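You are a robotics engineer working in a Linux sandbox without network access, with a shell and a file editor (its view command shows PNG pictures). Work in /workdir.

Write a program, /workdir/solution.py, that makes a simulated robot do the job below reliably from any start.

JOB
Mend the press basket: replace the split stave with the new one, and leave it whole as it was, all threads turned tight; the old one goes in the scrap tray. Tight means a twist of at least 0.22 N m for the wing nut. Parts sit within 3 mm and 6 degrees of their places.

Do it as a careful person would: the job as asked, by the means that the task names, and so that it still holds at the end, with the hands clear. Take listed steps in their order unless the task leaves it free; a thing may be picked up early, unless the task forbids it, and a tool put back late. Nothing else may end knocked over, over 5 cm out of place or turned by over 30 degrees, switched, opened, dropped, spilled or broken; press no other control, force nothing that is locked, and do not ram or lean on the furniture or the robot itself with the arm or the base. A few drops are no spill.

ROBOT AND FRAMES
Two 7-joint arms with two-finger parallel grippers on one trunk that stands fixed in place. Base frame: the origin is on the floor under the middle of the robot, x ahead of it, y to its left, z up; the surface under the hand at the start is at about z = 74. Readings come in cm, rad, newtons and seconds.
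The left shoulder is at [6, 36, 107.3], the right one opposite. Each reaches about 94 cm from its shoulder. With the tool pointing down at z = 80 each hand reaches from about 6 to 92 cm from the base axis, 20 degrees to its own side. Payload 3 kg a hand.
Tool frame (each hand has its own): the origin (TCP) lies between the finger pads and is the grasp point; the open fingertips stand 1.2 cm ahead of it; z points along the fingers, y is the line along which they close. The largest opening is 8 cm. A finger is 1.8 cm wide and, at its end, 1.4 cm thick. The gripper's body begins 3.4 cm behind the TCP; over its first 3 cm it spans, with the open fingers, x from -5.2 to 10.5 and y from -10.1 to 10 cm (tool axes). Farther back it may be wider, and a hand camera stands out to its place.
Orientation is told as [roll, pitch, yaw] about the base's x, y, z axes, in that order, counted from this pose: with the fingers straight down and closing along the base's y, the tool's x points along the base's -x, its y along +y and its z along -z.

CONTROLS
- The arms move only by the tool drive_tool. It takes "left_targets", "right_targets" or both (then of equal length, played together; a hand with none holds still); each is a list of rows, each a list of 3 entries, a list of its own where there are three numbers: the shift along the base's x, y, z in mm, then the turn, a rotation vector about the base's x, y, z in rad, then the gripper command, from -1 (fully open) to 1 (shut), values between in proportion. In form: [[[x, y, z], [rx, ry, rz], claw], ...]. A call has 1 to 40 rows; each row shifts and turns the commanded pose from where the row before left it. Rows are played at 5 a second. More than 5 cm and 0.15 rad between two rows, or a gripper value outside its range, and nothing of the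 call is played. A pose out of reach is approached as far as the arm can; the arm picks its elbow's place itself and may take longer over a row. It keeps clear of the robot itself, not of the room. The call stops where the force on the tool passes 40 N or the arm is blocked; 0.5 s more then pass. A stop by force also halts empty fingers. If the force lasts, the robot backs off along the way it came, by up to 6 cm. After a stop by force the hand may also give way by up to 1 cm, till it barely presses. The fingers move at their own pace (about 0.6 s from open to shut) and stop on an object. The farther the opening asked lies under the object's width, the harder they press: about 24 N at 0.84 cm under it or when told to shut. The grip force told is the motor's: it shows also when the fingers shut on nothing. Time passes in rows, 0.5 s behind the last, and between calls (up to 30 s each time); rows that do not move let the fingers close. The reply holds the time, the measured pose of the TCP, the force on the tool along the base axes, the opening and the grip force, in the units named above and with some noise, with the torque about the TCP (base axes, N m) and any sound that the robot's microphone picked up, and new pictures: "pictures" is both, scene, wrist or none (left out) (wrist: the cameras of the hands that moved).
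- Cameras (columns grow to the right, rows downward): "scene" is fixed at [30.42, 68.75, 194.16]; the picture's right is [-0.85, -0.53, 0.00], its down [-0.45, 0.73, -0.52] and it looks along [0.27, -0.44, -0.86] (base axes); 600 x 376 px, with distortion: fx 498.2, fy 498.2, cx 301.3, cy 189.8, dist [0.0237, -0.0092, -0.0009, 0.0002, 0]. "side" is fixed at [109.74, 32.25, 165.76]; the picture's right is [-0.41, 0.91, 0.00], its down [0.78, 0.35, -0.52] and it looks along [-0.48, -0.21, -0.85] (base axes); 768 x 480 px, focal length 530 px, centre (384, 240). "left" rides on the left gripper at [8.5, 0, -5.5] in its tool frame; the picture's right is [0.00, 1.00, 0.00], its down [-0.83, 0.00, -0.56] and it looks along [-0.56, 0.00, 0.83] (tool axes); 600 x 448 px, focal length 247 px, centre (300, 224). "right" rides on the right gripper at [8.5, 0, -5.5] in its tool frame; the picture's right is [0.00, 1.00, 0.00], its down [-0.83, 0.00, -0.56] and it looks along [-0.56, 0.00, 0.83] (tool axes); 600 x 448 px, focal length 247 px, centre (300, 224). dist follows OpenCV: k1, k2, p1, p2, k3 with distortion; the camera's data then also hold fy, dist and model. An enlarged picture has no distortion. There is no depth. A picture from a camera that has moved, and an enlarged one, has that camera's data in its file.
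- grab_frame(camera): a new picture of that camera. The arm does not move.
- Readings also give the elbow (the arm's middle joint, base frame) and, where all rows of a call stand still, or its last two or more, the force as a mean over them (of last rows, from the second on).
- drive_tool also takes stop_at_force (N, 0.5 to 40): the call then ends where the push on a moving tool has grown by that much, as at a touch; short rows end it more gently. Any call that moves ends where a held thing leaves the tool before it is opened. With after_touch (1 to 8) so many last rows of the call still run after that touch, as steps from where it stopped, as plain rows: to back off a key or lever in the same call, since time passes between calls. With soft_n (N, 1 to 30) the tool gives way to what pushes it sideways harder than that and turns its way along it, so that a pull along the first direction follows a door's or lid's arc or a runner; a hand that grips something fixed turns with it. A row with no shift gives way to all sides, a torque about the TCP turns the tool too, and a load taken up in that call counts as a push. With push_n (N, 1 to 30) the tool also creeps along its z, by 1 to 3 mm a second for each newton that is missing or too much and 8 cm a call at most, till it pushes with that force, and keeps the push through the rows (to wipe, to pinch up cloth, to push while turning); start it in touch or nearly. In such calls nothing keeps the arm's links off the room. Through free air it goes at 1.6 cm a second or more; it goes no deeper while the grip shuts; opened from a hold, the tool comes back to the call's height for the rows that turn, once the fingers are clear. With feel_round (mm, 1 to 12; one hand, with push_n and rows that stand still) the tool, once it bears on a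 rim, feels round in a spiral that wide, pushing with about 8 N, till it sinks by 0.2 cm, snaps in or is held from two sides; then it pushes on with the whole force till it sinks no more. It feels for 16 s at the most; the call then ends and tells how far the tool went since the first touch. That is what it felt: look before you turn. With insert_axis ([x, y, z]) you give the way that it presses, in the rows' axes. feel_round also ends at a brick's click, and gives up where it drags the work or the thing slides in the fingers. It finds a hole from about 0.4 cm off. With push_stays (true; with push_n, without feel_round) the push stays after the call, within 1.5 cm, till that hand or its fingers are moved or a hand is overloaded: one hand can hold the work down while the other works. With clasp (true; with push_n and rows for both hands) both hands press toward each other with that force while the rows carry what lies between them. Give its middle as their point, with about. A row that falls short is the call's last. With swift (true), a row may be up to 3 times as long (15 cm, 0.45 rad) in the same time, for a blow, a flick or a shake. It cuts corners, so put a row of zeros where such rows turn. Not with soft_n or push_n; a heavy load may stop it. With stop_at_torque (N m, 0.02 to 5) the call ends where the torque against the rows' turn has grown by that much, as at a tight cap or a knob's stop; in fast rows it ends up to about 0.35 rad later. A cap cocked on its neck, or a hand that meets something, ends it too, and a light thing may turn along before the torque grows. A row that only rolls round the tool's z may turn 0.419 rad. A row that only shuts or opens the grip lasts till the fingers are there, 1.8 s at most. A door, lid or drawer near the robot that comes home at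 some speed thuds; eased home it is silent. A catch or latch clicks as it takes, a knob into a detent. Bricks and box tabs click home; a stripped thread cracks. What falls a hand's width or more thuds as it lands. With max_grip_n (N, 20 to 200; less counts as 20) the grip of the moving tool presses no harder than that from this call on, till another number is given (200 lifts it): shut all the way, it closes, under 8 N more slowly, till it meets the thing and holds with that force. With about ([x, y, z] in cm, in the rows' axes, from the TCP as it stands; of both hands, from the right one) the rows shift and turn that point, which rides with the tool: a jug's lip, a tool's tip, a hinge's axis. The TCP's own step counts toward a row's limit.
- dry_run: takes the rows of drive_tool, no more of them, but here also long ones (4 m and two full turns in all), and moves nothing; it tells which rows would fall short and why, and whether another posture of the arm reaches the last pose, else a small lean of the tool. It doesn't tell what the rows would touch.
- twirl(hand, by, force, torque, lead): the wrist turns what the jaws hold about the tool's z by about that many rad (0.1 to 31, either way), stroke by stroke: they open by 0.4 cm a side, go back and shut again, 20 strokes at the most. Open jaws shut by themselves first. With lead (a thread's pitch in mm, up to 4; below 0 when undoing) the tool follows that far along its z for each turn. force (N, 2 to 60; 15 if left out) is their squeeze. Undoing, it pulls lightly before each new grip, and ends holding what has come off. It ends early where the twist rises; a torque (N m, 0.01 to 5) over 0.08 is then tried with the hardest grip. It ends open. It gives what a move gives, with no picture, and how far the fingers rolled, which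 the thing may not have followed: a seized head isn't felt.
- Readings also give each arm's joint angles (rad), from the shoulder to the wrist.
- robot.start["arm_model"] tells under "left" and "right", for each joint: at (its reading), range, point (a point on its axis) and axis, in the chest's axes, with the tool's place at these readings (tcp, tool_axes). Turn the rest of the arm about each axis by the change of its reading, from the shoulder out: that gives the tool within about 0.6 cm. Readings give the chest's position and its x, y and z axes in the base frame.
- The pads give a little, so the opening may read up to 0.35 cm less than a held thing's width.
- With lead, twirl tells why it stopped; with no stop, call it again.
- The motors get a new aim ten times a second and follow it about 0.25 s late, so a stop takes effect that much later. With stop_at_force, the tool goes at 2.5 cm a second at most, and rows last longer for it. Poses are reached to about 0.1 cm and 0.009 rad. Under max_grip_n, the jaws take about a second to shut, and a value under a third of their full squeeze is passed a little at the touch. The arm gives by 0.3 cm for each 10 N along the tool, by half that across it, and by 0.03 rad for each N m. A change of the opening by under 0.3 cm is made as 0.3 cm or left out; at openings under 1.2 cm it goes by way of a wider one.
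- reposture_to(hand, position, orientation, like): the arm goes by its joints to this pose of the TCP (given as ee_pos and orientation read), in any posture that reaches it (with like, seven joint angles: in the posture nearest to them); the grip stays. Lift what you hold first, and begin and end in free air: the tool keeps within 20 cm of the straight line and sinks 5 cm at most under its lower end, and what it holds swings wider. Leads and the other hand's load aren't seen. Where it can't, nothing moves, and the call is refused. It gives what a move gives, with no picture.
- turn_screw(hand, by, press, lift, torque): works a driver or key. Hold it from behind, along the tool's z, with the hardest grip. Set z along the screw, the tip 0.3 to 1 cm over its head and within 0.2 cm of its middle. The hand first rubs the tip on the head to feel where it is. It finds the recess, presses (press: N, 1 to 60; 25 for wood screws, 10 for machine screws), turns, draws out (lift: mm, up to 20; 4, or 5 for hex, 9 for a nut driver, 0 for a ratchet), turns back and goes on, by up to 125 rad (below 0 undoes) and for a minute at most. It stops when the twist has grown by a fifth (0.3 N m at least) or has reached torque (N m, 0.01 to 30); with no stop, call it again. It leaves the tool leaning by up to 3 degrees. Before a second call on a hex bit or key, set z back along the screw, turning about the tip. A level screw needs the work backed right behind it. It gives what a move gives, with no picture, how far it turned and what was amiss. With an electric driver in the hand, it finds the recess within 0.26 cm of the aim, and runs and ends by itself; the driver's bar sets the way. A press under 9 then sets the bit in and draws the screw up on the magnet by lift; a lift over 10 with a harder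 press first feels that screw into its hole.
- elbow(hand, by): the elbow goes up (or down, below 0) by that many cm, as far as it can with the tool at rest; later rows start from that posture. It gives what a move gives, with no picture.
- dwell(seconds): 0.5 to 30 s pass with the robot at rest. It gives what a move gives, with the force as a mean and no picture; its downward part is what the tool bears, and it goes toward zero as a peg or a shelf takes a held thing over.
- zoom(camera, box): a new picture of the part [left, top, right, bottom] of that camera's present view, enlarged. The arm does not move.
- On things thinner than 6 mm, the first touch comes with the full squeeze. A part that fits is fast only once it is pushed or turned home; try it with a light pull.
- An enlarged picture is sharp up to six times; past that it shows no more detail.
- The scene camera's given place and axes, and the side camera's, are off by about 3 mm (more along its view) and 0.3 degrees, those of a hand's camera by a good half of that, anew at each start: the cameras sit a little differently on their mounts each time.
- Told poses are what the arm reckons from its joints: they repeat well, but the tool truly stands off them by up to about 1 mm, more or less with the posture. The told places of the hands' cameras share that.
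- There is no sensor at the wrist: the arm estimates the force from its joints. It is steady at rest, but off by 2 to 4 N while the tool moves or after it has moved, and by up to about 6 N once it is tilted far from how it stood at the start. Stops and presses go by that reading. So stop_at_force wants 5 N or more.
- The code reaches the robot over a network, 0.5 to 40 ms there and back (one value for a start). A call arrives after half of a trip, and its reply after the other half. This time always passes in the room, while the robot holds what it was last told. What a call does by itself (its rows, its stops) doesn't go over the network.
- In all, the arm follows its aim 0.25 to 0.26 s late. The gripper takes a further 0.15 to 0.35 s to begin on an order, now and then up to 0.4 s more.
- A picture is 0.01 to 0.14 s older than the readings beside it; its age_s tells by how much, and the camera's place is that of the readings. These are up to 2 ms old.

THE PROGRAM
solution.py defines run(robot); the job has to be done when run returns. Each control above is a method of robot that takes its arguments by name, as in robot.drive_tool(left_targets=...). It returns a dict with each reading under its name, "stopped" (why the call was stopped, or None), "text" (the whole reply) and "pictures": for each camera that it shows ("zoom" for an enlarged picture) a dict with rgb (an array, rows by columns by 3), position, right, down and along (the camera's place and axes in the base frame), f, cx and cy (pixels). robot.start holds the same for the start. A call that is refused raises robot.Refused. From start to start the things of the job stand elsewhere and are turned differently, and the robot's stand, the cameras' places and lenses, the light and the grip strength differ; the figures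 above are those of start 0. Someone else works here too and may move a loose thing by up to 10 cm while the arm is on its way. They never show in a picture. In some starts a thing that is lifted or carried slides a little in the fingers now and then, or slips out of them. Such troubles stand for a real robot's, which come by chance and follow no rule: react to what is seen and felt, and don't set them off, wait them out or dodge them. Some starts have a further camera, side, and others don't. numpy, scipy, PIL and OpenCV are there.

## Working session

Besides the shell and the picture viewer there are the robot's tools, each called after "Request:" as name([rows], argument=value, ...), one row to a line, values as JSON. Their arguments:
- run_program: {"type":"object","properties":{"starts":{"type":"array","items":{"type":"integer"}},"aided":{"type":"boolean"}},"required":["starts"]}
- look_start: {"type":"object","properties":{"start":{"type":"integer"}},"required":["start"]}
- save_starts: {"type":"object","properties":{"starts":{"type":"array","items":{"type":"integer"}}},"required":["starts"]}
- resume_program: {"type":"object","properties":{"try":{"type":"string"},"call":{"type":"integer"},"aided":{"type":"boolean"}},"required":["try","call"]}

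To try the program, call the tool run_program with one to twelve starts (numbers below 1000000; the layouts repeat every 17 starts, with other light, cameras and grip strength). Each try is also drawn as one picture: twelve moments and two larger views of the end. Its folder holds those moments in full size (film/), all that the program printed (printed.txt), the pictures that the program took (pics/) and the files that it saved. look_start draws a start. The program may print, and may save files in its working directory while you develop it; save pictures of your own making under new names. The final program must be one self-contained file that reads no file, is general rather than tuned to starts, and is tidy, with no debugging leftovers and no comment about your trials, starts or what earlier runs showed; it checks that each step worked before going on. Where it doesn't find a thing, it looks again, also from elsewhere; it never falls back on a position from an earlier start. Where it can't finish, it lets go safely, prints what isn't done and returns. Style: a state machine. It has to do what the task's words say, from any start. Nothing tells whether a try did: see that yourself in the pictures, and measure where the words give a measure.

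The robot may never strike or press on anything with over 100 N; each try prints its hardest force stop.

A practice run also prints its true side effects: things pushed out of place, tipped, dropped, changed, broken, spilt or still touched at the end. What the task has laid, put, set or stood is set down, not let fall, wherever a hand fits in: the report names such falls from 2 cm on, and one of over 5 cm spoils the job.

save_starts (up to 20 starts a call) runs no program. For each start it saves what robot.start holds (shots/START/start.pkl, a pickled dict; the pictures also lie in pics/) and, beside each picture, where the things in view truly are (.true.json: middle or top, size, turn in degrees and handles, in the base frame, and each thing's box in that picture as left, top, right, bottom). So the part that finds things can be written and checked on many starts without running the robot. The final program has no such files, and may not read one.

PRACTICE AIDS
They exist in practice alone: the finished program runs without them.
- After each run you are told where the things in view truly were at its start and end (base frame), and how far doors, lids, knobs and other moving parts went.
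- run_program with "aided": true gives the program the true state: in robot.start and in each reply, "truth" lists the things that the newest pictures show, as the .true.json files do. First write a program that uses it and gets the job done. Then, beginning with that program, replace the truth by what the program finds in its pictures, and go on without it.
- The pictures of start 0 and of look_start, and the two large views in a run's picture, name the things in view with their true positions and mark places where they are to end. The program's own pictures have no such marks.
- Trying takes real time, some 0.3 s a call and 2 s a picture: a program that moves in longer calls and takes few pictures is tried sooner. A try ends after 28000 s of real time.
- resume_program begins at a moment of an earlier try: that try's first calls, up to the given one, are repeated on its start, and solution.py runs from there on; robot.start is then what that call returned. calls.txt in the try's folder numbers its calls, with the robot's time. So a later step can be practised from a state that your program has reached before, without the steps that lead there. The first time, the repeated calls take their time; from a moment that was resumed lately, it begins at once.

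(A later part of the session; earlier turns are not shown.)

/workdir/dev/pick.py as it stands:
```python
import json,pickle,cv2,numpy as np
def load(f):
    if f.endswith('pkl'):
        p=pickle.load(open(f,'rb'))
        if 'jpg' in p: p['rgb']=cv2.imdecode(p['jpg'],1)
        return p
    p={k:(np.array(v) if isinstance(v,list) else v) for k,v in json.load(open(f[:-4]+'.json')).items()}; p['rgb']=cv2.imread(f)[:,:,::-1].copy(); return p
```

```bash
cd /workdir && cat src/80_job.py
```

```text
# --------------------------------------------------------------------------------------
# The job
# --------------------------------------------------------------------------------------
TIGHT_AIM = 0.6  # N m: well over the 0.22 asked, as the arm's estimate of the twist is coarse
VISITS = 12  # how often one state may be entered for one rod


class Job(Handler):
    """Each state does one step, checks it, and returns the state that follows."""

    def __init__(self, robot):
        super().__init__(robot)
        self.rod = 0
        self.slot = None
        self.scrapped = False
        self.tight = set(self.nuts)
        self.interrupted = None
        self.setbacks = Counter()

    @property
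    def nut(self):
        return self.nuts[self.rod]

    def survey(self):
        for ahead in (52, 64, 40):
            views = self.survey_views(ahead)
            middle = np.array([62, 0, self.level])
            if not self.pick_out(self.basket, views, middle, 55, (1.0, 1.0, 1.0, 0, 0, 0.3)):
                continue
            self.level = middle[2] = self.basket.pose.p[2]
            if self.pick_out(self.tray, views, middle, 55) and self.pick_out(self.holder, views, middle + HOLDER_SEAT * Z, 55):
                self.new.pose = self.holder.pose
                self.first_survey = ahead, views
                self.map_table(views)
                return self.unscrew
        raise Trouble("the basket, the new stave and the scrap tray were not all found")

    # Taking the basket apart
    def sight_nut(self, grip, wrist_turn):
        """Measures the nut on its rod from just above; gives the tool's pose for this grip."""
        arm, nut = self.arm, self.nut

        def vantage(basket):
            place = basket * self.mounted[nut]
            return arm.facing(place(5.6 * Z), place.yaw + grip, wrist_turn)

        for _ in range(3):
            self.sight(self.basket, vantage)
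            place = self.mounted[nut]
            view = arm.look((self.basket.pose * place)(nut.middle), nut.span)
            fit = self.measure_on_basket(nut, view, turned_copies(place, 8), (0.2, 0.2, 0.3, 0, 0, 0.3), 0.6)
            if fit.support < 0.45 or length((fit.pose.p - place.p)[:2]) > 0.5:
                self.unmount(nut)
                nut.astray = True
                raise Trouble("the wing nut is not on its rod")
            self.mount(nut, on_rod(self.rod, fit.pose.p[2], fit.pose.yaw))
            goal = arm.facing(nut.pose(NUT_GRIP * Z), nut.pose.yaw + grip, arm.wrist_turn(arm.goal))
            if abs(arm.wrist_turn(goal) - wrist_turn) < PI / 2 + 0.1:
                break
        return goal

    def let_nut_go(self, grip):
        """Leaves the nut on its rod, and notes how it is turned there."""
        on_basket = self.basket.pose.inverse() * upright(self.arm.pose.p - NUT_GRIP * Z, self.arm.pose.yaw - grip)
        self.mount(self.nut, on_rod(self.rod, on_basket.p[2], on_basket.yaw))
        self.arm.jaws(opening_for(NUT_SPAN)).rest().step(3.9 * Z, pace=2).play()

    def nut_comes_off(self):
        """A light pull tells whether the thread still holds the nut."""
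        arm = self.arm
        seat, height = arm.goal, arm.pose.p[2]
        arm.step(0.2 * Z).rest().play()
        if arm.pose.p[2] - height > 0.11 and not arm.step(1.4 * Z, pace=0.25).play(stop_at_force=8):
            return True
        arm.move(seat).play()
        return False

    def unscrew(self):
        nut = self.nut
        if nut not in self.mounted:
            return self.park_nut
        arm = self.take_hand((self.basket.pose * self.mounted[nut]).p)
        if nut in self.tight:
            arm.pinch(self.sight_nut(BY_HUB, -0.9), NUT_HUB, nut.name, opening_for(NUT_SPAN))
            seized = arm.roll(1.7, 0.2).rest().play(stop_at_torque=1.1)
            self.let_nut_go(BY_HUB)
            if seized:
                raise Trouble("the wing nut does not turn")
            self.tight.remove(nut)
        arm.pinch(self.sight_nut(BY_WINGS, -1.0), NUT_SPAN, nut.name)
        to_go = (NUT_PERCH - self.mounted[nut].p[2]) / THREAD_PITCH * 2
        stroke = PI / 2 - arm.wrist_turn(arm.goal)
        for count in range(22):
            start = arm.pose
            arm.roll(stroke).rest().play()
            if count > min(to_go - 3, 9) and self.nut_comes_off():
                nut.pose = upright(arm.pose(NUT_GRIP * Z), arm.pose.yaw - BY_WINGS)
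                arm.carry(nut, nut.grips[0])
                self.unmount(nut)
                return self.park_nut
            rise = THREAD_PITCH * stroke / (2 * PI) if count < to_go else 0.0
            axis = at_height((start.p + arm.pose.p) / 2, arm.goal.p[2] + rise)
            arm.jaws(opening_for(NUT_SPAN)).roll(-PI).step(axis - arm.goal.p).jaws(0).rest().play()
            stroke = PI
            if abs(arm.width - NUT_SPAN) > 0.3:
                raise Trouble("the wing nut did not follow the fingers")
        raise Trouble("the wing nut does not come off")

    def park_nut(self):
        self.put_aside(self.nut)
        if self.new in self.mounted:
            return self.perch_nut
        if self.rod == 0:
            self.rod = 1
            return self.unscrew
        return self.lift_hoop

    def lift_hoop(self):
        hoop = self.hoop
        if hoop in self.mounted:
            hoop.pose = self.basket.pose * HOOP_ON_BASKET
            arm, grip = self.choose_grip(hoop, turned_copies(self.hoop_spot))
            self.put_to_work(arm)
            view = self.sight(self.basket, lambda basket: (basket * HOOP_ON_BASKET * grip.tool).shifted(4.5 * Z))
            if self.measure_on_basket(hoop, view, [HOOP_ON_BASKET], (0.2, 0.2, 0.2, 0, 0, 0.03)).support < 0.45:
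                raise Trouble("the hoop is not to be seen on the basket")
            self.take(hoop, grip)
        return self.park_hoop

    def park_hoop(self):
        self.put_aside(self.hoop)
        return self.find_split_stave if self.slot is None else self.straighten_staves

    # The staves
    def find_split_stave(self):
        view = self.sight(self.basket, self.overview)
        tops = np.array([(self.basket.pose * slot)(rectangle(0.7, 0.2, STAVE_LENGTH)) for slot in SLOTS])
        sound = view.spread(view.colour("wood"), tops)[0].mean(1)
        order = np.argsort(sound)
        if sound[order[1]] - sound[order[0]] < 0.3:
            raise Trouble("no one stave stands out as the split one")
        self.slot = int(order[0])
        self.unmount(self.staves[self.slot])
        self.staves[self.slot] = self.new
        self.mount(self.old, SLOTS[self.slot])
        if abs(wrap((self.basket.pose * SLOTS[self.slot]).yaw - self.new.pose.yaw)) > PI / 2:
            self.new.pose = self.new.pose * HALF_TURN
        return self.pull_stave

    def pull_stave(self):
        old, slot = self.old, SLOTS[self.slot]

        def grip_at(arm, basket):
            return arm.facing((basket * slot)(STAVE_GRIP * Z), (basket * slot).yaw)

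        def ease(arm):
            laying = plan_laying(self, arm, Pose(STAVE_GRIP * Z, TOOL_DOWN))[0]
            return min(arm.ease(grip_at(arm, self.basket.pose)), laying, 4) + 0.5 * (arm is self.arm)

        if old in self.mounted:
            arm = self.put_to_work(max(self.arms, key=ease))
            view = self.sight(self.basket, lambda basket: grip_at(arm, basket).shifted(6.5 * Z))
            if self.measure_stave(old, view)[0] < 0.3:
                old.pose = self.basket.pose * slot
            self.take(old, max(old.grips[:2], key=lambda grip: (old.pose * grip.tool).R[:, 0] @ arm.goal.R[:, 0]))
        return self.scrap_stave

    def over_tray(self, tray):
        return self.overview(tray.shifted(-3 * flat(self.arm.heading(tray.p))))

    def tip_into_tray(self):
        """Lays down a stave that is held upright; tells whether the arm has a way to."""
        arm = self.arm
        margin, path, lying = plan_laying(self, arm, arm.hold)
        if margin < 0:
            return False
        arm.move(Pose(at_height(path[0].p, arm.goal.p[2]), path[0].R)).move(path[0].shifted(3.6 * Z), 3).play()
        arm.move(path[0].shifted(-1.0 * Z), 0.4).play(stop_at_force=6)
        if abs(arm.pose.p[2] - path[0].p[2]) > 0.8:
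            raise Trouble("the split stave did not come down on the tray's floor")
        for pose in path[1:]:
            arm.move(pose, 0.5)
        arm.rest().play()
        arm.release(14)
        self.old.pose = lying
        return True

    def lower_into_tray(self):
        """Sets down a stave that is held lying; tells whether the arm has a way to."""
        rests = [rest for rest in self.old.rests if rest[0] == 0]
        place = self.choose_place(self.tray.pose.shifted(TRAY_FLOOR * Z), rests, np.arange(12) * 2 * STEP)
        if place:
            self.set_down(place)
        return bool(place)

    def in_tray(self, stave):
        corners = (self.tray.pose.inverse() * stave)(STAVE_CORNERS)
        return np.all(abs(corners[:, :2]) < TRAY_HALF) and corners[:, 2].min() < TRAY_FLOOR + 0.5

    def scrap_stave(self):
        if not self.holds(self.old):
            if self.old.misses >= 2 and self.in_tray(self.old.pose):
                return self.check_scrap
            floor = self.tray.pose.shifted(TRAY_FLOOR * Z)
            self.pick_up(self.old, [upright(floor.p, k * PI / 2) * rest for _, rest in self.old.rests for k in range(4)])
        self.sight(self.tray, self.over_tray)
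        self.arm.check_hold()
        if self.tip_into_tray() if self.arm.grip.usual else self.lower_into_tray():
            return self.check_scrap
        self.park(for_both=True)
        return self.scrap_stave

    def check_scrap(self):
        old, tray = self.old, self.tray
        self.take_hand(tray.pose.p)
        view = self.sight(tray, self.over_tray)
        floor = tray.pose(TRAY_FLOOR * Z)
        tries = [old.pose] + [pose for _, pose in likely_poses(scan_edges, [view], old.shape, ON_ITS_SIDE[:2], floor, 6)]
        fit = max((fit_about(Pose(pose(old.middle)), [view], old.shape, pose, ON_TABLE, 1.0, [tray.solid()])
                   for pose in tries), key=merit)
        old.astray = True
        if merit(fit) < 0.6 or not self.in_tray(fit.pose):
            return self.scrap_stave
        old.pose, self.scrapped = fit.pose, True
        return self.set_new_stave

    def set_new_stave(self):
        slot = SLOTS[self.slot]
        arm = self.fetch(self.new, self.basket.pose * slot)

        def over_pocket(basket):
            return arm.tool_for(arm.place_for(basket * slot)).shifted((CLEAR - STAVE_GRIP - STAVE_SEAT) * Z)

        outward = (ROUND_BASKET - STAVE_CIRCLE) * unit(at_height(slot.p, 0))
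        self.sight(self.basket, lambda basket: over_pocket(basket).shifted(basket.R @ outward))
        self.sight(self.basket, over_pocket)
        if not (arm.check_hold() and arm.insert(arm.place_for(self.basket.pose * slot))):
            raise Trouble("the new stave did not go into its pocket")
        arm.release()
        self.mount(self.new, slot)
        return self.straighten_staves

    def stand_staves_up(self, view):
        """Pinches upright the staves that the view shows leaning; tells whether there were any."""
        leaning = [slot for stave, slot in zip(self.staves, SLOTS) if self.measure_stave(stave, view)[1] > 0.3]
        for slot in leaning:
            top = (self.basket.pose * slot).shifted(STAVE_GRIP * Z)
            arm = self.take_hand(top.p)
            grip = arm.facing(top.p, top.yaw)
            self.go(grip.shifted(4.5 * Z))
            arm.pinch(grip, STAVE_THICKNESS, "leaning stave", opening=4.8)
            arm.release()
        return bool(leaning)

    def straighten_staves(self):
        """A stave left leaning would miss the groove under the hoop."""
        view = self.sight(self.basket, self.overview)
        if self.measure_stave(self.new, view)[0] < 0.35:
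            self.unmount(self.new)
            self.new.astray = True
            return self.set_new_stave
        return self.straighten_staves if self.stand_staves_up(view) else self.seat_hoop

    # Putting the basket together
    def seat_hoop(self):
        arm = self.fetch(self.hoop, self.basket.pose * HOOP_ON_BASKET)
        self.sight(self.basket, lambda basket: arm.tool_for(arm.place_for(basket * HOOP_ON_BASKET)).shifted(4.8 * Z))
        if not (arm.check_hold() and abs(arm.lower(arm.place_for(self.basket.pose * HOOP_ON_BASKET), 8)) < 0.35):
            raise Trouble("the hoop did not go down over the rods and the staves")
        arm.release()
        self.mount(self.hoop, HOOP_ON_BASKET)
        return self.check_hoop

    def check_hoop(self):
        view = self.sight(self.basket, self.overview)
        fit = self.measure_on_basket(self.hoop, view, [HOOP_ON_BASKET], (0.2, 0.2, 0.3, 0.03, 0.03, 0.03))
        if fit.support < 0.45 or fit.pose.p[2] + STAVE_CIRCLE * fit.pose.tilt > HOOP_SEAT + 0.35:
            self.unmount(self.hoop)
            self.hoop.astray = True
            return self.park_hoop
        self.rod = 0
        return self.perch_nut

    def perch_nut(self):
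        """Sets the nut on the tip of its rod."""
        perch = on_rod(self.rod, NUT_PERCH)
        arm = self.fetch(self.nut, self.basket.pose * perch)
        self.sight(self.basket, lambda basket: arm.tool_for(arm.place_for(basket * perch)).shifted(2.8 * Z))
        seen = arm.check_hold()
        rod = self.basket.pose * on_rod(self.rod, 0)
        fit = fit_shape([arm.look(rod(ROD_TOP * Z), 4.0)], ROD_TIP, rod, (0.1, 0.1, 0, 0, 0, 0), 0.25)
        shift = fit.pose.p - rod.p if fit.support > 0.4 else np.zeros(3)
        if not (seen and arm.insert(arm.place_for(self.basket.pose * perch).shifted(shift))):
            raise Trouble("the wing nut did not go onto its rod")
        arm.release(3.9)
        self.mount(self.nut, on_rod(self.rod, NUT_PERCH, self.nut.pose.yaw - self.basket.pose.yaw))
        return self.tighten

    def nip_up(self, idle):
        """Turns on in small steps while the nut resists; gives the twist that it ends with."""
        arm, twists = self.arm, []
        while arm.wrist_turn(arm.goal) > -2.6:
            arm.roll(-0.025 if twists and twists[-1] > TIGHT_AIM else -0.05).rest().play()
            twists.append(arm.twist - idle)
            if len(twists) >= 3 and not 0.1 < np.mean(twists[-3:]) < TIGHT_AIM:
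                break
        return np.mean(twists[-3:]) if len(twists) >= 3 else 0.0

    def tighten(self):
        nut = self.nut
        if nut not in self.mounted:
            return self.perch_nut
        arm = self.take_hand((self.basket.pose * self.mounted[nut]).p)
        arm.pinch(self.sight_nut(BY_HUB, 1.0), NUT_HUB, nut.name, opening_for(NUT_SPAN))
        to_go = self.mounted[nut].p[2] - NUT_SEAT
        grip = arm.goal
        stroke = arm.wrist_turn(grip) + PI / 2
        idle = [arm.twist]
        arm.step(-0.12 * Z).play()
        for _ in range(22):
            start, left = arm.pose, stroke
            while left > 0.05:
                before = arm.goal.yaw
                if not arm.roll(-left, 0.4 if to_go > 0.2 else 0.2).rest().play(stop_at_torque=0.45):
                    break
                if self.nip_up(np.median(idle)) >= TIGHT_AIM:
                    self.let_nut_go(BY_HUB)
                    self.tight.add(nut)
                    return self.check_nut
                left -= (before - arm.goal.yaw + 0.1) % (2 * PI) - 0.1
            sunk = min(THREAD_PITCH * stroke / (2 * PI), max(to_go, 0))
            to_go -= sunk
            grip = Pose(at_height((start.p + arm.pose.p) / 2, grip.p[2] - sunk), turn((PI - stroke) * Z) @ grip.R)
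            arm.jaws(opening_for(NUT_SPAN)).roll((grip.yaw - arm.goal.yaw) % (2 * PI)).move(grip)
            arm.jaws(0).rest().step(-0.12 * Z).play()
            idle.append(arm.twist)
            stroke = PI
            if abs(arm.width - NUT_HUB) > 0.7:
                raise Trouble("the wing nut did not follow the fingers")
        raise Trouble("the wing nut does not get tight")

    def check_nut(self):
        if self.nut not in self.mounted:
            return self.perch_nut
        self.sight_nut(BY_HUB, self.arm.wrist_turn(self.arm.goal))
        if self.mounted[self.nut].p[2] > NUT_SEAT + 0.35:
            return self.unscrew
        if self.rod == 0:
            self.rod = 1
            return self.perch_nut
        return None

    # The machine
    def recover(self):
        """Frees the hand after a step that failed; a load that keeps failing is set down to be taken anew."""
        arm, state = self.arm, self.interrupted
        if not arm:
            return state
        rise = float(np.clip(self.level + CLEAR + 1 - arm.goal.p[2], 0, 4.5))
        if not arm.load:
            arm.release(rise)
            return state
        arm.step(rise * Z, pace=1).play()
        if self.setbacks[state, self.rod] % 2:
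            return state
        self.park()
        return self.straighten_staves if state == self.seat_hoop else state

    def give_up(self):
        checks = [(self.scrapped, "the split stave is not in the scrap tray"),
                  (self.new in self.mounted, "the new stave is not in the basket"),
                  (self.hoop in self.mounted, "the hoop is not on the basket"),
                  (all(nut in self.tight and nut in self.mounted for nut in self.nuts), "not both wing nuts are tight")]
        print("Not done: " + ("; ".join(text for done, text in checks if not done) or "the last check"))
        if self.arm and self.arm.load:
            self.attempt(self.park)
        if self.arm and self.arm.load:
            self.attempt(self.lower_anywhere)

    def lower_anywhere(self):
        self.arm.step((self.level - self.arm.goal.p[2]) * Z, pace=0.5).play(stop_at_force=6)
        self.arm.release()

    def attempt(self, step, *arguments):
        """Runs a step; if it fails, says why and returns the state that recovers."""
        try:
            return step(*arguments)
        except Trouble as trouble:
            print(f"{step.__name__}: {trouble}")
            for arm in self.arms:
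                arm.rows, arm.goal = [], arm.pose
            if step != self.recover:
                self.interrupted = step
            self.setbacks[self.interrupted, self.rod] += 1
            return self.recover

    def work(self):
        state, visits = self.survey, Counter()
        while state:
            visits[state, self.rod] += 1
            if visits[state, self.rod] > (4 * VISITS if state == self.recover else VISITS):
                self.give_up()
                break
            state = self.attempt(state)
        for arm in sorted(self.arms, key=lambda arm: arm is not self.arm):
            self.attempt(self.withdraw, arm)


def run(robot):
    Job(robot).work()
```

```bash
cd /workdir && cat src/20_shapes.py src/30_parts.py; cat dev/inject.py; cat dev/build.sh
```

```text
# --------------------------------------------------------------------------------------
# Shapes: unions of convex solids, with points sampled along their edges and inside them
# --------------------------------------------------------------------------------------
Edges = namedtuple("Edges", "point along face_a face_b sharp colour")
Filling = namedtuple("Filling", "point colour")


class Shape:
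    def __init__(self, planes, edges=None, filling=None):
        self.planes, self.edges, self.filling = planes, edges, filling

    def __add__(self, other):
        return Shape(self.planes + other.planes,
                     Edges(*map(np.concatenate, zip(self.edges, other.edges))),
                     Filling(*map(np.concatenate, zip(self.filling, other.filling))))

    def placed(self, pose):
        planes = []
        for plane in self.planes:
            normal = plane[:, :3] @ pose.R.T
            planes.append(np.column_stack([normal, plane[:, 3] - normal @ pose.p]))
        point, along, face_a, face_b, sharp, colour = self.edges
        edges = Edges(pose(point), along @ pose.R.T, face_a @ pose.R.T, face_b @ pose.R.T, sharp, colour)
        return Shape(planes, edges, Filling(pose(self.filling.point), self.filling.colour))

    def distance(self, points):
        """How far the points are outside the shape at the least; below zero inside it."""
        return np.min([(points @ p[:, :3].T + p[:, 3]).max(-1) for p in self.planes], 0)

    def contains(self, points, margin=1e-4):
        return self.distance(points) < margin

    def resting(self, rotation):
        """The pose, turned like this, in which the shape touches z = 0 with its middle over the origin."""
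        points = self.edges.point @ turn(rotation).T
        return Pose(-at_height((points.min(0) + points.max(0)) / 2, points[:, 2].min()), turn(rotation))

    def hides(self, points, eye):
        """Which points lie behind a solid, seen from the eye."""
        rays = eye - points
        reach = np.linalg.norm(rays, axis=1)
        rays = rays / reach[:, None]
        hidden = np.zeros(len(points), bool)
        for planes in self.planes:
            depth = planes[:, :3] @ points.T + planes[:, 3:] + 0.004
            rate = planes[:, :3] @ rays.T
            at = -depth / np.where(abs(rate) < 1e-9, 1e-9, rate)
            enter = np.where(rate < -1e-9, at, 0).max(0)
            leave = np.where(rate >= -1e-9, at, np.inf).min(0)
            hidden |= np.minimum(leave, reach) > np.maximum(enter, 0.02)
        return hidden


def along_edge(start, end, face_a, face_b, sharp, colour, spacing):
    span = end - start
    count = max(1, round(length(span) / spacing))
    return [(start + span * (i + 0.5) / count, span / length(span), face_a, face_b, sharp, colour)
            for i in range(count)]


def solid_shape(solids, spacing, colour="", marks=()):
    """solids: the corners of each convex solid; marks: closed outlines that lie on a top face."""
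    hulls = [ConvexHull(solid) for solid in solids]
    shape = Shape([np.unique(hull.equations.round(6), axis=0) for hull in hulls])
    rows = []
    for hull in hulls:
        for i, (corners, others) in enumerate(zip(hull.simplices, hull.neighbors)):
            for k, j in enumerate(others):
                a, b = hull.equations[i, :3], hull.equations[j, :3]
                if j > i and a @ b < 0.9999:
                    rows += along_edge(*hull.points[np.delete(corners, k)], a, b, a @ b < 0.9, colour, spacing)
    edges = Edges(*map(np.array, zip(*rows)))

    # Edges that are buried, or are nearly flat seams between two solids, do not show.
    angles = (np.arange(48) + 0.37)[:, None, None] * PI / 24
    around = np.cos(angles) * edges.face_a + np.sin(angles) * np.cross(edges.along, edges.face_a)
    filled = shape.contains(edges.point + 0.01 * around).sum(0)
    exposed = np.where(edges.sharp, (filled < 46) & (abs(filled - 24) > 2), filled <= 24)
    rows = [row for row, shown in zip(rows, exposed) if shown]
    for outline in marks:
        for start, end in zip(outline, np.roll(outline, -1, 0)):
            rows += along_edge(start, end, Z, Z, True, colour, spacing)
    shape.edges = Edges(*map(np.array, zip(*rows)))

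    # The filling lies under the edges, as deep as the part's thickness allows.
    point, inward = edges.point[exposed], -(edges.face_a + edges.face_b)[exposed]
    inward /= np.linalg.norm(inward, axis=1)[:, None]
    inside = point + inward * np.where(shape.contains(point + 0.8 * inward, -0.3), 0.8, 0.25)[:, None]
    inside = inside[shape.contains(inside)]
    shape.filling = Filling(inside, np.full(len(inside), colour))
    return shape


def circle(radius, z, sides=32, centre=(0, 0)):
    angles = np.arange(sides) * 2 * PI / sides
    return np.stack([centre[0] + radius * np.cos(angles), centre[1] + radius * np.sin(angles),
                     np.full(sides, float(z))], 1)


def decagon(apothem, z):
    return circle(apothem / math.cos(PI / 10), z, 10)


def rectangle(half_x, half_y, z, centre=(0, 0)):
    return np.array([[centre[0] + a * half_x, centre[1] + b * half_y, z]
                     for a, b in ((-1, -1), (1, -1), (1, 1), (-1, 1))], float)


def block(half_x, half_y, low, high, centre=(0, 0)):
    return np.vstack([rectangle(half_x, half_y, z, centre) for z in (low, high)])


def cylinder(radius, low, high, sides=32, centre=(0, 0)):
    return np.vstack([circle(radius, z, sides, centre) for z in (low, high)])


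def ring(outlines):
    """The convex segments of a ring, from the outlines through its section's corners."""
    stack = np.array(outlines)
    return [np.vstack([stack[:, i - 1], stack[:, i]]) for i in range(stack.shape[1])]


# --------------------------------------------------------------------------------------
# The parts. Each has its origin under its middle; the basket's x runs through the two rods.
# --------------------------------------------------------------------------------------
ROD_OFFSET, ROD_TOP = 8.6, 12.8
STAVE_LENGTH, STAVE_WIDTH, STAVE_THICKNESS = 10.0, 2.7, 1.2
STAVE_CIRCLE, STAVE_SEAT, HOLDER_SEAT = 5.8, 1.0, 0.8
HOOP_SEAT, HOOP_HEIGHT, HOOP_WALL = 9.8, 1.6, 2.3
NUT_SEAT, NUT_PERCH, NUT_SPAN, NUT_HUB, THREAD_PITCH = 11.4, 12.15, 4.2, 1.8, 0.125
PAN_RADIUS = 10.6
FINGER_TIP = 1.2  # ahead of the TCP
TRAY_HALF, TRAY_FLOOR, TRAY_RIM = np.array([9.0, 6.0]), 0.4, 3.2

RODS_AT = [(side * ROD_OFFSET, 0) for side in (1, -1)]
SLOTS = [upright(STAVE_CIRCLE * flat(a) + STAVE_SEAT * Z, a + PI / 2) for a in (np.arange(10) + 0.5) * PI / 5]
WING = [(0.7, 0.2), (1.2, 0.3), (2.1, 1.2), (2.1, 2.1), (1.8, 2.4), (1.2, 2.3), (0.7, 1.2)]
STAVE_CORNERS = np.vstack([block(1.35, 0.6, 0.2, 9.8), block(1.15, 0.4, 0, 10)])

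NUT = solid_shape([cylinder(NUT_HUB / 2, 0, 1.2)]
                  + [np.array([[side * x, y, z] for x, z in WING for y in (-0.225, 0.225)]) for side in (1, -1)],
                  0.12, "brass", [circle(0.425, 1.2, 16)])
HOOP = solid_shape(ring([decagon(6.95, 0), decagon(6.95, 1.6), decagon(4.65, 1.6), decagon(4.65, 0)])
                   + [block(1.4, 1.1, 1.0, 1.6, (side * 8.3, 0)) for side in (1, -1)],
                   0.3, "red", [circle(0.61, 1.6, 16, at) for at in RODS_AT])
ROD_TIP = solid_shape([np.vstack([cylinder(0.4, NUT_SEAT, 12.65, 24), circle(0.3, ROD_TOP, 24)])], 0.06, "grey")
PAN = (solid_shape(ring([circle(10.6, 0, 36), circle(10.6, 2.2, 36), circle(10.3, 2.2, 36), circle(10.3, 0, 36)])
                   + ring([decagon(6.8, 0), decagon(6.8, 2.4), decagon(4.7, 2.4), decagon(4.7, 0)])
                   + [cylinder(10.35, 0, 1.0, 36)], 0.5, "red")
       + solid_shape([cylinder(0.4, 1.0, 10.3, 12, at) for at in RODS_AT], 1.0)
       + solid_shape([cylinder(0.82, 10.2, 10.8, 6, at) for at in RODS_AT]
                     + [np.vstack([cylinder(0.4, 10.7, 12.65, 12, at), circle(0.3, ROD_TOP, 12, at)]) for at in RODS_AT],
                     0.2, "grey"))
STAVE = solid_shape([STAVE_CORNERS], 0.4, "wood")
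OLD_STAVE = solid_shape([STAVE_CORNERS], 0.4, "weathered")
HOLDER = solid_shape([block(3.2, 2.55, -HOLDER_SEAT, 0), block(2.45, 1.35, -0.1, 1.6)], 0.3, "white")
TRAY = solid_shape([np.vstack([cylinder(1.1, 0, TRAY_RIM, 16, corner[:2])
                               for corner in rectangle(*(TRAY_HALF - 1.1), 0)])], 0.4, "grey")
TRAY_WALLS = solid_shape(ring([rectangle(*(TRAY_HALF - inset), z) for inset in (0, 0.5) for z in (0, TRAY_RIM)])
                         + [block(*TRAY_HALF, 0, TRAY_FLOOR)], 0.6)
HOOP_ON_BASKET = upright(HOOP_SEAT * Z, 0)


def on_rod(rod, height, yaw=0.0):
    return upright((*RODS_AT[rod], height), yaw)


def finger_shape(width):
    """What the hand hides from its own camera, in the tool's frame."""
    near, solids = width / 2, [block(3.0, 10, -5, -3.4, (-2.1, 0))]
    for side in (1, -1):
        solids.append(block(1.0, 0.8, -1.5, 1.4, (0, side * (near + 0.78))))
        solids.append(np.vstack([rectangle(1.0, 0.9, -1.0, (0, side * (near + 0.95))),
                                 rectangle(1.0, 1.1 + 0.04 * width, -3.6, (0, side * (1.7 + 0.52 * width)))]))
    return solid_shape(solids, 5.0)


@lru_cache(None)
def hand_shape(width):
    """The room that the hand takes up: body, fittings, camera, flange and fingers."""
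    solids = [np.vstack([rectangle(2.2, 10.4, -3.3), rectangle(3.2, 10.4, -11)]), block(1.4, 1.9, -8.5, -4.2, (-4, 0)),
              np.array([[x, y, z] for x, z in ((2, -8), (9.2, -4.2), (11.3, -6.8), (9, -9), (2, -11)) for y in (-2, 2)]),
              cylinder(4.8, -24, -10.5, 8), block(2.2, 5, -16, -11, (0, 5))]
    for side in (1, -1):
        tip = (0, side * (width / 2 + 0.7))
        solids += [block(0.9, 0.7, -0.7, FINGER_TIP, tip),
                   np.vstack([rectangle(0.9, 0.7, -0.7, tip), rectangle(1.1, 0.9, -3.4, (0, side * (width / 2 + 1.7)))])]
    return solid_shape(solids, 0.8)


# --------------------------------------------------------------------------------------
# Ways to hold the parts, to set them down, and ways in which they may lie after a fall
# --------------------------------------------------------------------------------------
Grip = namedtuple("Grip", "tool width usual")  # the tool's pose in the part's frame
NUT_GRIP, HOOP_GRIP, STAVE_GRIP = 1.7, 1.45, 8.9  # the TCP's height over each part's foot
BY_HUB, BY_WINGS = 0.0, PI / 2  # the tool's yaw against the nut's
STEP = PI / 12


def grips_at(point, yaw, width, pitches=None):
    """Grips that shut on the point across yaw: the usual ones from above, or the pitched ones."""
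    return [Grip(Pose(point, pointing(yaw + half, pitch * STEP)), width, pitches is None)
            for half in (0, PI) for pitch in pitches or [0]]


def opening_for(width):
    return min(width + 2.2, 5.7)


NUT_GRIPS = (grips_at(NUT_GRIP * Z, BY_WINGS, NUT_SPAN)
             + [grip for yaw, width, skews, pitches in ((BY_HUB, NUT_HUB, (0, -0.3, 0.3, -0.55, 0.55), range(-3, 4)),
                                                        (BY_WINGS, NUT_SPAN, (0, -0.25, 0.25), range(24)))
                for skew in skews for grip in grips_at(NUT_GRIP * Z, yaw + skew, width, pitches)])
HOOP_GRIPS = [grip for yaw in np.array([0, 5, 1, 4, 6, 9]) * PI / 5
              for grip in grips_at(STAVE_CIRCLE * flat(yaw + PI / 2) + HOOP_GRIP * Z, yaw, HOOP_WALL)]
STAVE_GRIPS = (grips_at(STAVE_GRIP * Z, 0, STAVE_THICKNESS)
               + [grip for yaw, width in ((0, STAVE_THICKNESS), (PI / 2, STAVE_WIDTH))
                  for height, pitches in ((STAVE_GRIP, range(-6, 7)), (STAVE_LENGTH - STAVE_GRIP, range(6, 19)),
                                          (STAVE_LENGTH / 2, (*range(3, 10), *range(15, 22))))
                  for grip in grips_at(height * Z, yaw, width, pitches)])

# A rest is (cost, turn from upright). A nut let go with a small lean settles on its foot.
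ON_ITS_SIDE = [side * PI / 2 * axis for side in (1, -1) for axis in (X, Y)]
NUT_RESTS = [(0, 0 * X)] + [(cost, side * steps * STEP * X) for side in (1, -1)
                            for cost, steps in ((0.4, 1), (2, 2), (5, 6), (8, 8))]
HOOP_RESTS = [(0, 0 * X)]
NEW_RESTS = [(0, 0 * X), (1, PI * X)] + [(5, rotation) for rotation in ON_ITS_SIDE]
OLD_RESTS = [(5, 0 * X)] + [(0, rotation) for rotation in ON_ITS_SIDE]

NUT_FALLS = [k * STEP * X for k in (0, 6, 8)]
HOOP_FALLS = [0 * X] + [lean * axis for lean in (0.3, 0.6) for axis in (X, Y)]
STAVE_FALLS = [0 * X] + [k * STEP * axis for k in range(1, 7) for axis in (X, Y)]
END_OVER_END = Pose(STAVE_LENGTH * Z, turn(PI * X))




# ---- development only: lets go of parts on purpose in mid-carry, to practise the recovery
_LAY={0:(70,13),1:(44,3),2:(65,11),3:(68,12),4:(79,18),5:(72,3),6:(74,-4),7:(62,10),8:(71,18),9:(66,5),10:(70,1),11:(60,6),12:(49,14),13:(59,-1),14:(70,7),15:(55,8),16:(71,5)}
_PLAN={0:'old new^ b1',1:'o0 old b0',2:'o1 old new^',3:'ho^ old b0',4:'o0 new b0',5:'old new b1',6:'o1 old^ new',7:'old hb b0^',8:'o0 ho old',9:'o0 new^ b1',
       10:'o1 old b1',11:'ho new b1',12:'o0 old new',13:'o0 ho new',14:'o1 old b0',15:'o0 old b1',16:'old new b1'}
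_attempt=Job.attempt
def _att(self,step,*a):
    Link.job=self; self.doing=step.__name__; return _attempt(self,step,*a)
Job.attempt=_att
_plain=Link.call
def _inject(self,control,**k):
    j=Link.job; arm=j.arm; key=arm and arm.side+'_targets'
    if control=='drive_tool' and arm and arm.load and list(k)==[key]:
        if not hasattr(j,'plan'):
            lay=min(_LAY,key=lambda l:length(j.basket.pose.p[:2]-_LAY[l])); j.plan=_PLAN[lay].split(); j.rng=np.random.default_rng(int(j.basket.pose.p[0]*1e4)); log('PLAN',lay,j.plan)
        tag={'park_nut':'o%d'%j.rod,'perch_nut':'b%d'%j.rod,'park_hoop':'ho','seat_hoop':'hb','scrap_stave':'old','set_new_stave':'new'}.get(j.doing,'?')
        rows=k[key]; way=np.cumsum([length(r[0][:2])/10 for r in rows]); i=None
        far=[n for n,p in enumerate(arm.pose.p+np.cumsum([r[0] for r in rows],0)/10) if length((p-j.basket.pose.p)[:2])>12.5 and way[n]<way[-1]-1]
        if tag in j.plan and way[-1]>8 and far: i=min(int(j.rng.choice(far[:10]))+1,len(rows)-1)
        elif tag+'^' in j.plan: tag+='^'; i=int(j.rng.integers(0,2))
        elif tag+'v' in j.plan and sys._getframe(2).f_code.co_name=='lower' and length((arm.pose.p-j.basket.pose.p)[:2])<10: tag+='v'; i=0
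        if i is not None:
            j.plan.remove(tag); claw=1-(arm.width+1.5)/4
            new=rows[:i]+[[a,b,claw] for a,b,c in rows[i:i+2]]+[[[0,0,0],[0,0,0],claw]]*3+[[[0,0,20],[0,0,0],claw]]*2+[[[0,0,0],[0,0,0],1.0]]
            log('INJECT',tag,i,len(rows))
            r=dict(_plain(self,control,**{key:new[-40:]})); r['stopped']='stopped: the held thing left the tool'; return r
    return _plain(self,control,**k)
Link.call=_inject
#!/bin/sh
# build.sh [final | extra files]
cd /workdir
if [ "$1" = final ]; then cat src/[0-9]*.py > solution.py; else
cat src/[0-9]*.py dev/devlog.py "$@" > solution.py; fi
python -m pyflakes solution.py 2>/dev/null; python -c "import ast;ast.parse(open('solution.py').read())"
```

```bash
cd /workdir && ls runs/015_start41 | head -20; ls runs/015_start41 | wc -l; cat runs/015_start41/printed.txt | head -60; cat dev/lib.py; cat dev/devlog.py; cat dev/lg.sh; cat dev/gutter.py
```

```text
calls.txt
film
film.png
log.txt
pic_002_survey_views.pkl
pic_004_survey_views.pkl
pic_007_sight.pkl
pic_009_turned_views.pkl
pic_011_turned_views.pkl
pic_016_sight.pkl
pic_017_sight_nut.pkl
pic_024_sight.pkl
pic_025_sight_nut.pkl
pic_059_check_hold.pkl
pic_065_sight.pkl
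pic_066_sight_nut.pkl
pic_073_sight.pkl
pic_074_sight_nut.pkl
pic_110_check_hold.pkl
pic_116_sight.pkl
197
scrap_stave: the split stave slipped out of the fingers
seat_hoop: the hoop slipped out of the fingers
seat_hoop: the hoop is not to be seen
seat_hoop: the hoop is not to be seen
seat_hoop: the hoop is not to be seen
seat_hoop: the hoop is not to be seen
seat_hoop: the hoop is not to be seen
seat_hoop: the hoop is not to be seen
seat_hoop: no hand could get at the hoop
seat_hoop: the hoop is not to be seen
seat_hoop: the hoop is not to be seen
seat_hoop: no hand could get at the hoop
seat_hoop: the hoop is not to be seen
Not done: the hoop is not on the basket; not both wing nuts are tight
import sys,glob,time,os,pickle,json; sys.path.insert(0,'/workdir/dev')
from pick import load
for f in sorted(glob.glob('/workdir/src/[0-9]*.py')): exec(compile(open(f).read(),f,'exec'))
def draw(view,shapes,eye=None,bl=()):
    im=np.clip(view.image,0,255).astype('u1')[:,:,::-1].copy()
    for shape in shapes:
        pt,px,n,o,c=visible_edges(view,eye or view.eye,shape,Pose(),list(bl)+view.blockers)
        for q,oo in zip(px,o): cv2.circle(im,(int((q[0]-.5)*16),int((q[1]-.5)*16)),14,(0,255,0) if oo else (255,255,0),-1,cv2.LINE_AA,4)
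    return im
def tile(ims,n,out='/workdir/dev/t.png',sc=1):
    ims=[cv2.resize(i,None,fx=sc,fy=sc,interpolation=cv2.INTER_AREA if sc<1 else cv2.INTER_NEAREST) for i in ims]
    while len(ims)%n: ims.append(ims[0]*0)
    cv2.imwrite(out,np.vstack([np.hstack(ims[i:i+n]) for i in range(0,len(ims),n)]))
def mkview(p,tone=None,mount=None):
    bl=[finger_shape(p['width']).placed(Pose(p['tcp'],p['R']))]
    return View(p,p.get('mount',np.zeros(6)) if mount is None else mount,p.get('tone',np.zeros(3)) if tone is None else tone,bl)
def tabletone(v):
    t,s=v.spread(tone_of(v.image),level_grid((68,10),45,1,74)[33:58]); return np.median(t[s],0)
def truth(p,n): return [t for t in p['truth'] if t['name']==n]
class Rb: pass
def job(s):
    r=Rb(); r.start=pickle.load(open(f'/workdir/shots/{s%17}/start.pkl','rb')); j=Job(r)
    T={t['name']:t for f in glob.glob(f'/workdir/shots/{s%17}/pics/*.true.json') for t in json.load(open(f))['things']}
    P=lambda n,z: upright([*T[n].get('centre',T[n].get('top'))[:2],z],math.radians(T[n]['yaw']))
    j.basket.pose=P('juice pan',74); j.tray.pose=P('basket scrap',74); j.new.pose=j.holder.pose=P('new stave',74.8); j.arm=j.arms[0]
    return j
def roomjob(s,run='012'):
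    j=job(s); vs=[]
    for f in sorted(glob.glob(f'/workdir/runs/{run}_start{s}/pic_*survey_views.pkl'))[:2]:
        p=load(f); v=mkview(p); v.table_tone=tabletone(v); vs.append(v)
    j.map_table(vs); return j
def anyroom(s):
    for d in sorted(glob.glob('/workdir/runs/01[2-9]_start*'),reverse=True):
        r,n=os.path.basename(d).split('_start')
        if int(n)%17==s%17 and len(glob.glob(d+'/pic_*survey_views.pkl'))>=2: return roomjob(int(n),r)


# ---- development logging (not part of the final program)
import pickle, time, sys, traceback, os
LOG=open(os.environ.get('FAKE_LOG','log.txt'),'w'); SAVE='FAKE_LOG' not in os.environ
def log(*a): print(*a,file=LOG,flush=True)
_call=Link.call
def _r(v,n=2): return np.round(np.asarray(v,float),n).tolist()
def _truth(link): return [(t['name'],t.get('centre',t.get('top')),t['yaw'],t.get('tilt')) for t in (getattr(link,'truth',None) or []) if t['name']!='stave' or t.get('tilt')]
def _logged(self,control,**k):
    Link.last=self
    r=_call(self,control,**k); self.n=getattr(self,'n',0)+1
    if 'truth' in r: self.truth=r['truth']
    if 'left_ee_pos' in r:
        hs=[h for h in('left','right') if h+'_targets' in k or k.get('hand')==h] or ['left']
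        for h in hs:
            g=lambda n:r[h+'_'+n]
            extra=[l[:200] for l in r['text'].split('\n') if l and not l.startswith(('left_','right_','chest','time_s','stopped in')) and 'joints allow' not in l]
            log('#%d'%self.n,h[0],'t',r['time_s'],g('ee_pos'),g('orientation'),'F',g('force'),'T',g('torque')[2],'w',g('grip_width'),'q',_r(np.array(g('joint angles'))[[0,1,2,6]],1),{a:b for a,b in k.items() if 'targets' not in a} or '',(r['stopped'] or '')[:130],extra or '')
    elif r.get('pictures'): self.pic=dict(next(iter(r['pictures'].values())))
    return r
Link.call=_logged
_look=Arm.look
def _looked(self,*a,**k):
    v=_look(self,*a,**k); p=self.link.pic; who=sys._getframe(1).f_code.co_name
    p.update(tag=who,tcp=self.pose.p,R=self.pose.R,width=self.width,hand=self.side,truth=getattr(self.link,'truth',None),mount=self.mount,tone=self.table_tone,
             load=self.load and self.load.name,hold=self.load and (self.hold.p,self.hold.R))
    if SAVE:
        p['jpg']=cv2.imencode('.png',p.pop('rgb'),[cv2.IMWRITE_PNG_COMPRESSION,1])[1]
        pickle.dump(p,open('pic_%03d_%s.pkl'%(self.link.n,who),'wb'))
    log('#%d'%self.link.n,'look',who,'f',round(v.focal),_truth(self.link))
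    return v
Arm.look=_looked
def _show(x):
    if isinstance(x,Fit): return '%s sup %.2f n %d %s'%(_show(x.pose),x.support,x.count,_r(x.mount,4) if x.mount is not None and x.mount.any() else '')
    if isinstance(x,Pose): return '%s yaw %.1f tilt %.1f'%(_r(x.p),math.degrees(x.yaw),math.degrees(x.tilt))
    if isinstance(x,Arm): return x.side
    if isinstance(x,Grip): return 'grip(%s w%.1f usual %s)'%(_show(x.tool),x.width,x.usual)
    if isinstance(x,(list,tuple)): return '['+'; '.join(map(_show,x[:6]))+']'
    if isinstance(x,(np.ndarray,float,np.floating)): return str(_r(x))
    return str(x)
_depth=[0]
def _wrapfit(name):
    f=globals()[name]
    def g(*a,**k):
        t0=time.process_time(); _depth[0]+=1
        try: r=f(*a,**k)
        finally: _depth[0]-=1
        if not _depth[0]: log('     ',name,sys._getframe(1).f_code.co_name,_show(r),'%.1fs'%(time.process_time()-t0))
        return r
    globals()[name]=g
for _n in('fit_shape','best_fit','fit_standing','fit_about','fit_any_way','likely_poses'): _wrapfit(_n)
def _wrapstate(cls,name,show=False):
    f=getattr(cls,name)
    def g(self,*a,**k):
        t0=time.process_time()
        if not show: log('==',name,*[x.name for x in a if isinstance(x,Part)])
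        try: r=f(self,*a,**k)
        except Trouble as e:
            log('!!',name,e)
            raise
        if show: log('      ->',name,_show(r),(_r(self.hold.p),_r(turn_vector(self.hold.R@TOOL_DOWN),3)) if name=='check_hold' else '','%.1fs'%(time.process_time()-t0))
        return r
    g.__name__=name; setattr(cls,name,g)
for _n in 'survey unscrew park_nut lift_hoop park_hoop find_split_stave pull_stave scrap_stave check_scrap set_new_stave straighten_staves seat_hoop check_hoop perch_nut tighten check_nut recover give_up calibrate search_standing search_loose inspect pick_up park'.split():
    if hasattr(Job,_n): _wrapstate(Job,_n)
for _c,_n in((Arm,'lower'),(Arm,'check_hold'),(Job,'nip_up'),(Bench,'free_spot'),(Bench,'measure_stave'),(Job,'nut_comes_off'),(Job,'choose_grip'),(Job,'choose_place'),(Job,'still_there'),(Bench,'feel_level')):
    if hasattr(_c,_n): _wrapstate(_c,_n,True)
_run=run
def run(robot):
    try: _run(robot)
    except Exception: log(traceback.format_exc()); raise
    log('END')
#!/bin/sh
# lg.sh run range : log without truth lists
sed -e "s/ \[('.*$//" -e 's/stopped in row \([0-9]*\) ([a-z]* hand): the \([a-z]*\) .*/STOP r\1 \2/' -e "s/'stop_at_//" /workdir/runs/$1/log.txt | sed -n "$2" | cut -c1-${W:-170}
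from lib import *
rng=np.random.default_rng(0)
res=Counter()
for s in map(int,sys.argv[1].split(',')):
    j=anyroom(s); nut=j.nuts[0]; j.unmount(nut); j.drag_clear=lambda p:None
    out=[]
    for t in range(14):
        kind=('up','side')[t%2]; rest=NUT.resting((0*X,PI/2*X)[t%2])
        while True:
            a=(rng.choice([0,PI])+rng.normal(0,.45))
            P=upright(rng.uniform(7.8,9.4)*flat(a)+Z*1.02,rng.uniform(0,7))*rest
            if j.basket.shape.distance(P(NUT.edges.point)).min()>0: break
        nut.pose=j.basket.pose*P; t0=time.time()
        try: arm,g=j.choose_grip(nut,[]); ok='%s w%.1f s%.2f'%(arm.side[0],g.width,slant(nut.pose*g.tool))
        except Trouble: ok='--'
        res[kind,ok!='--']+=1
        out.append('%s b%d %s'%(kind,math.degrees(wrap(a+j.basket.pose.yaw)),ok))
    print(s,out)
print(res)
```

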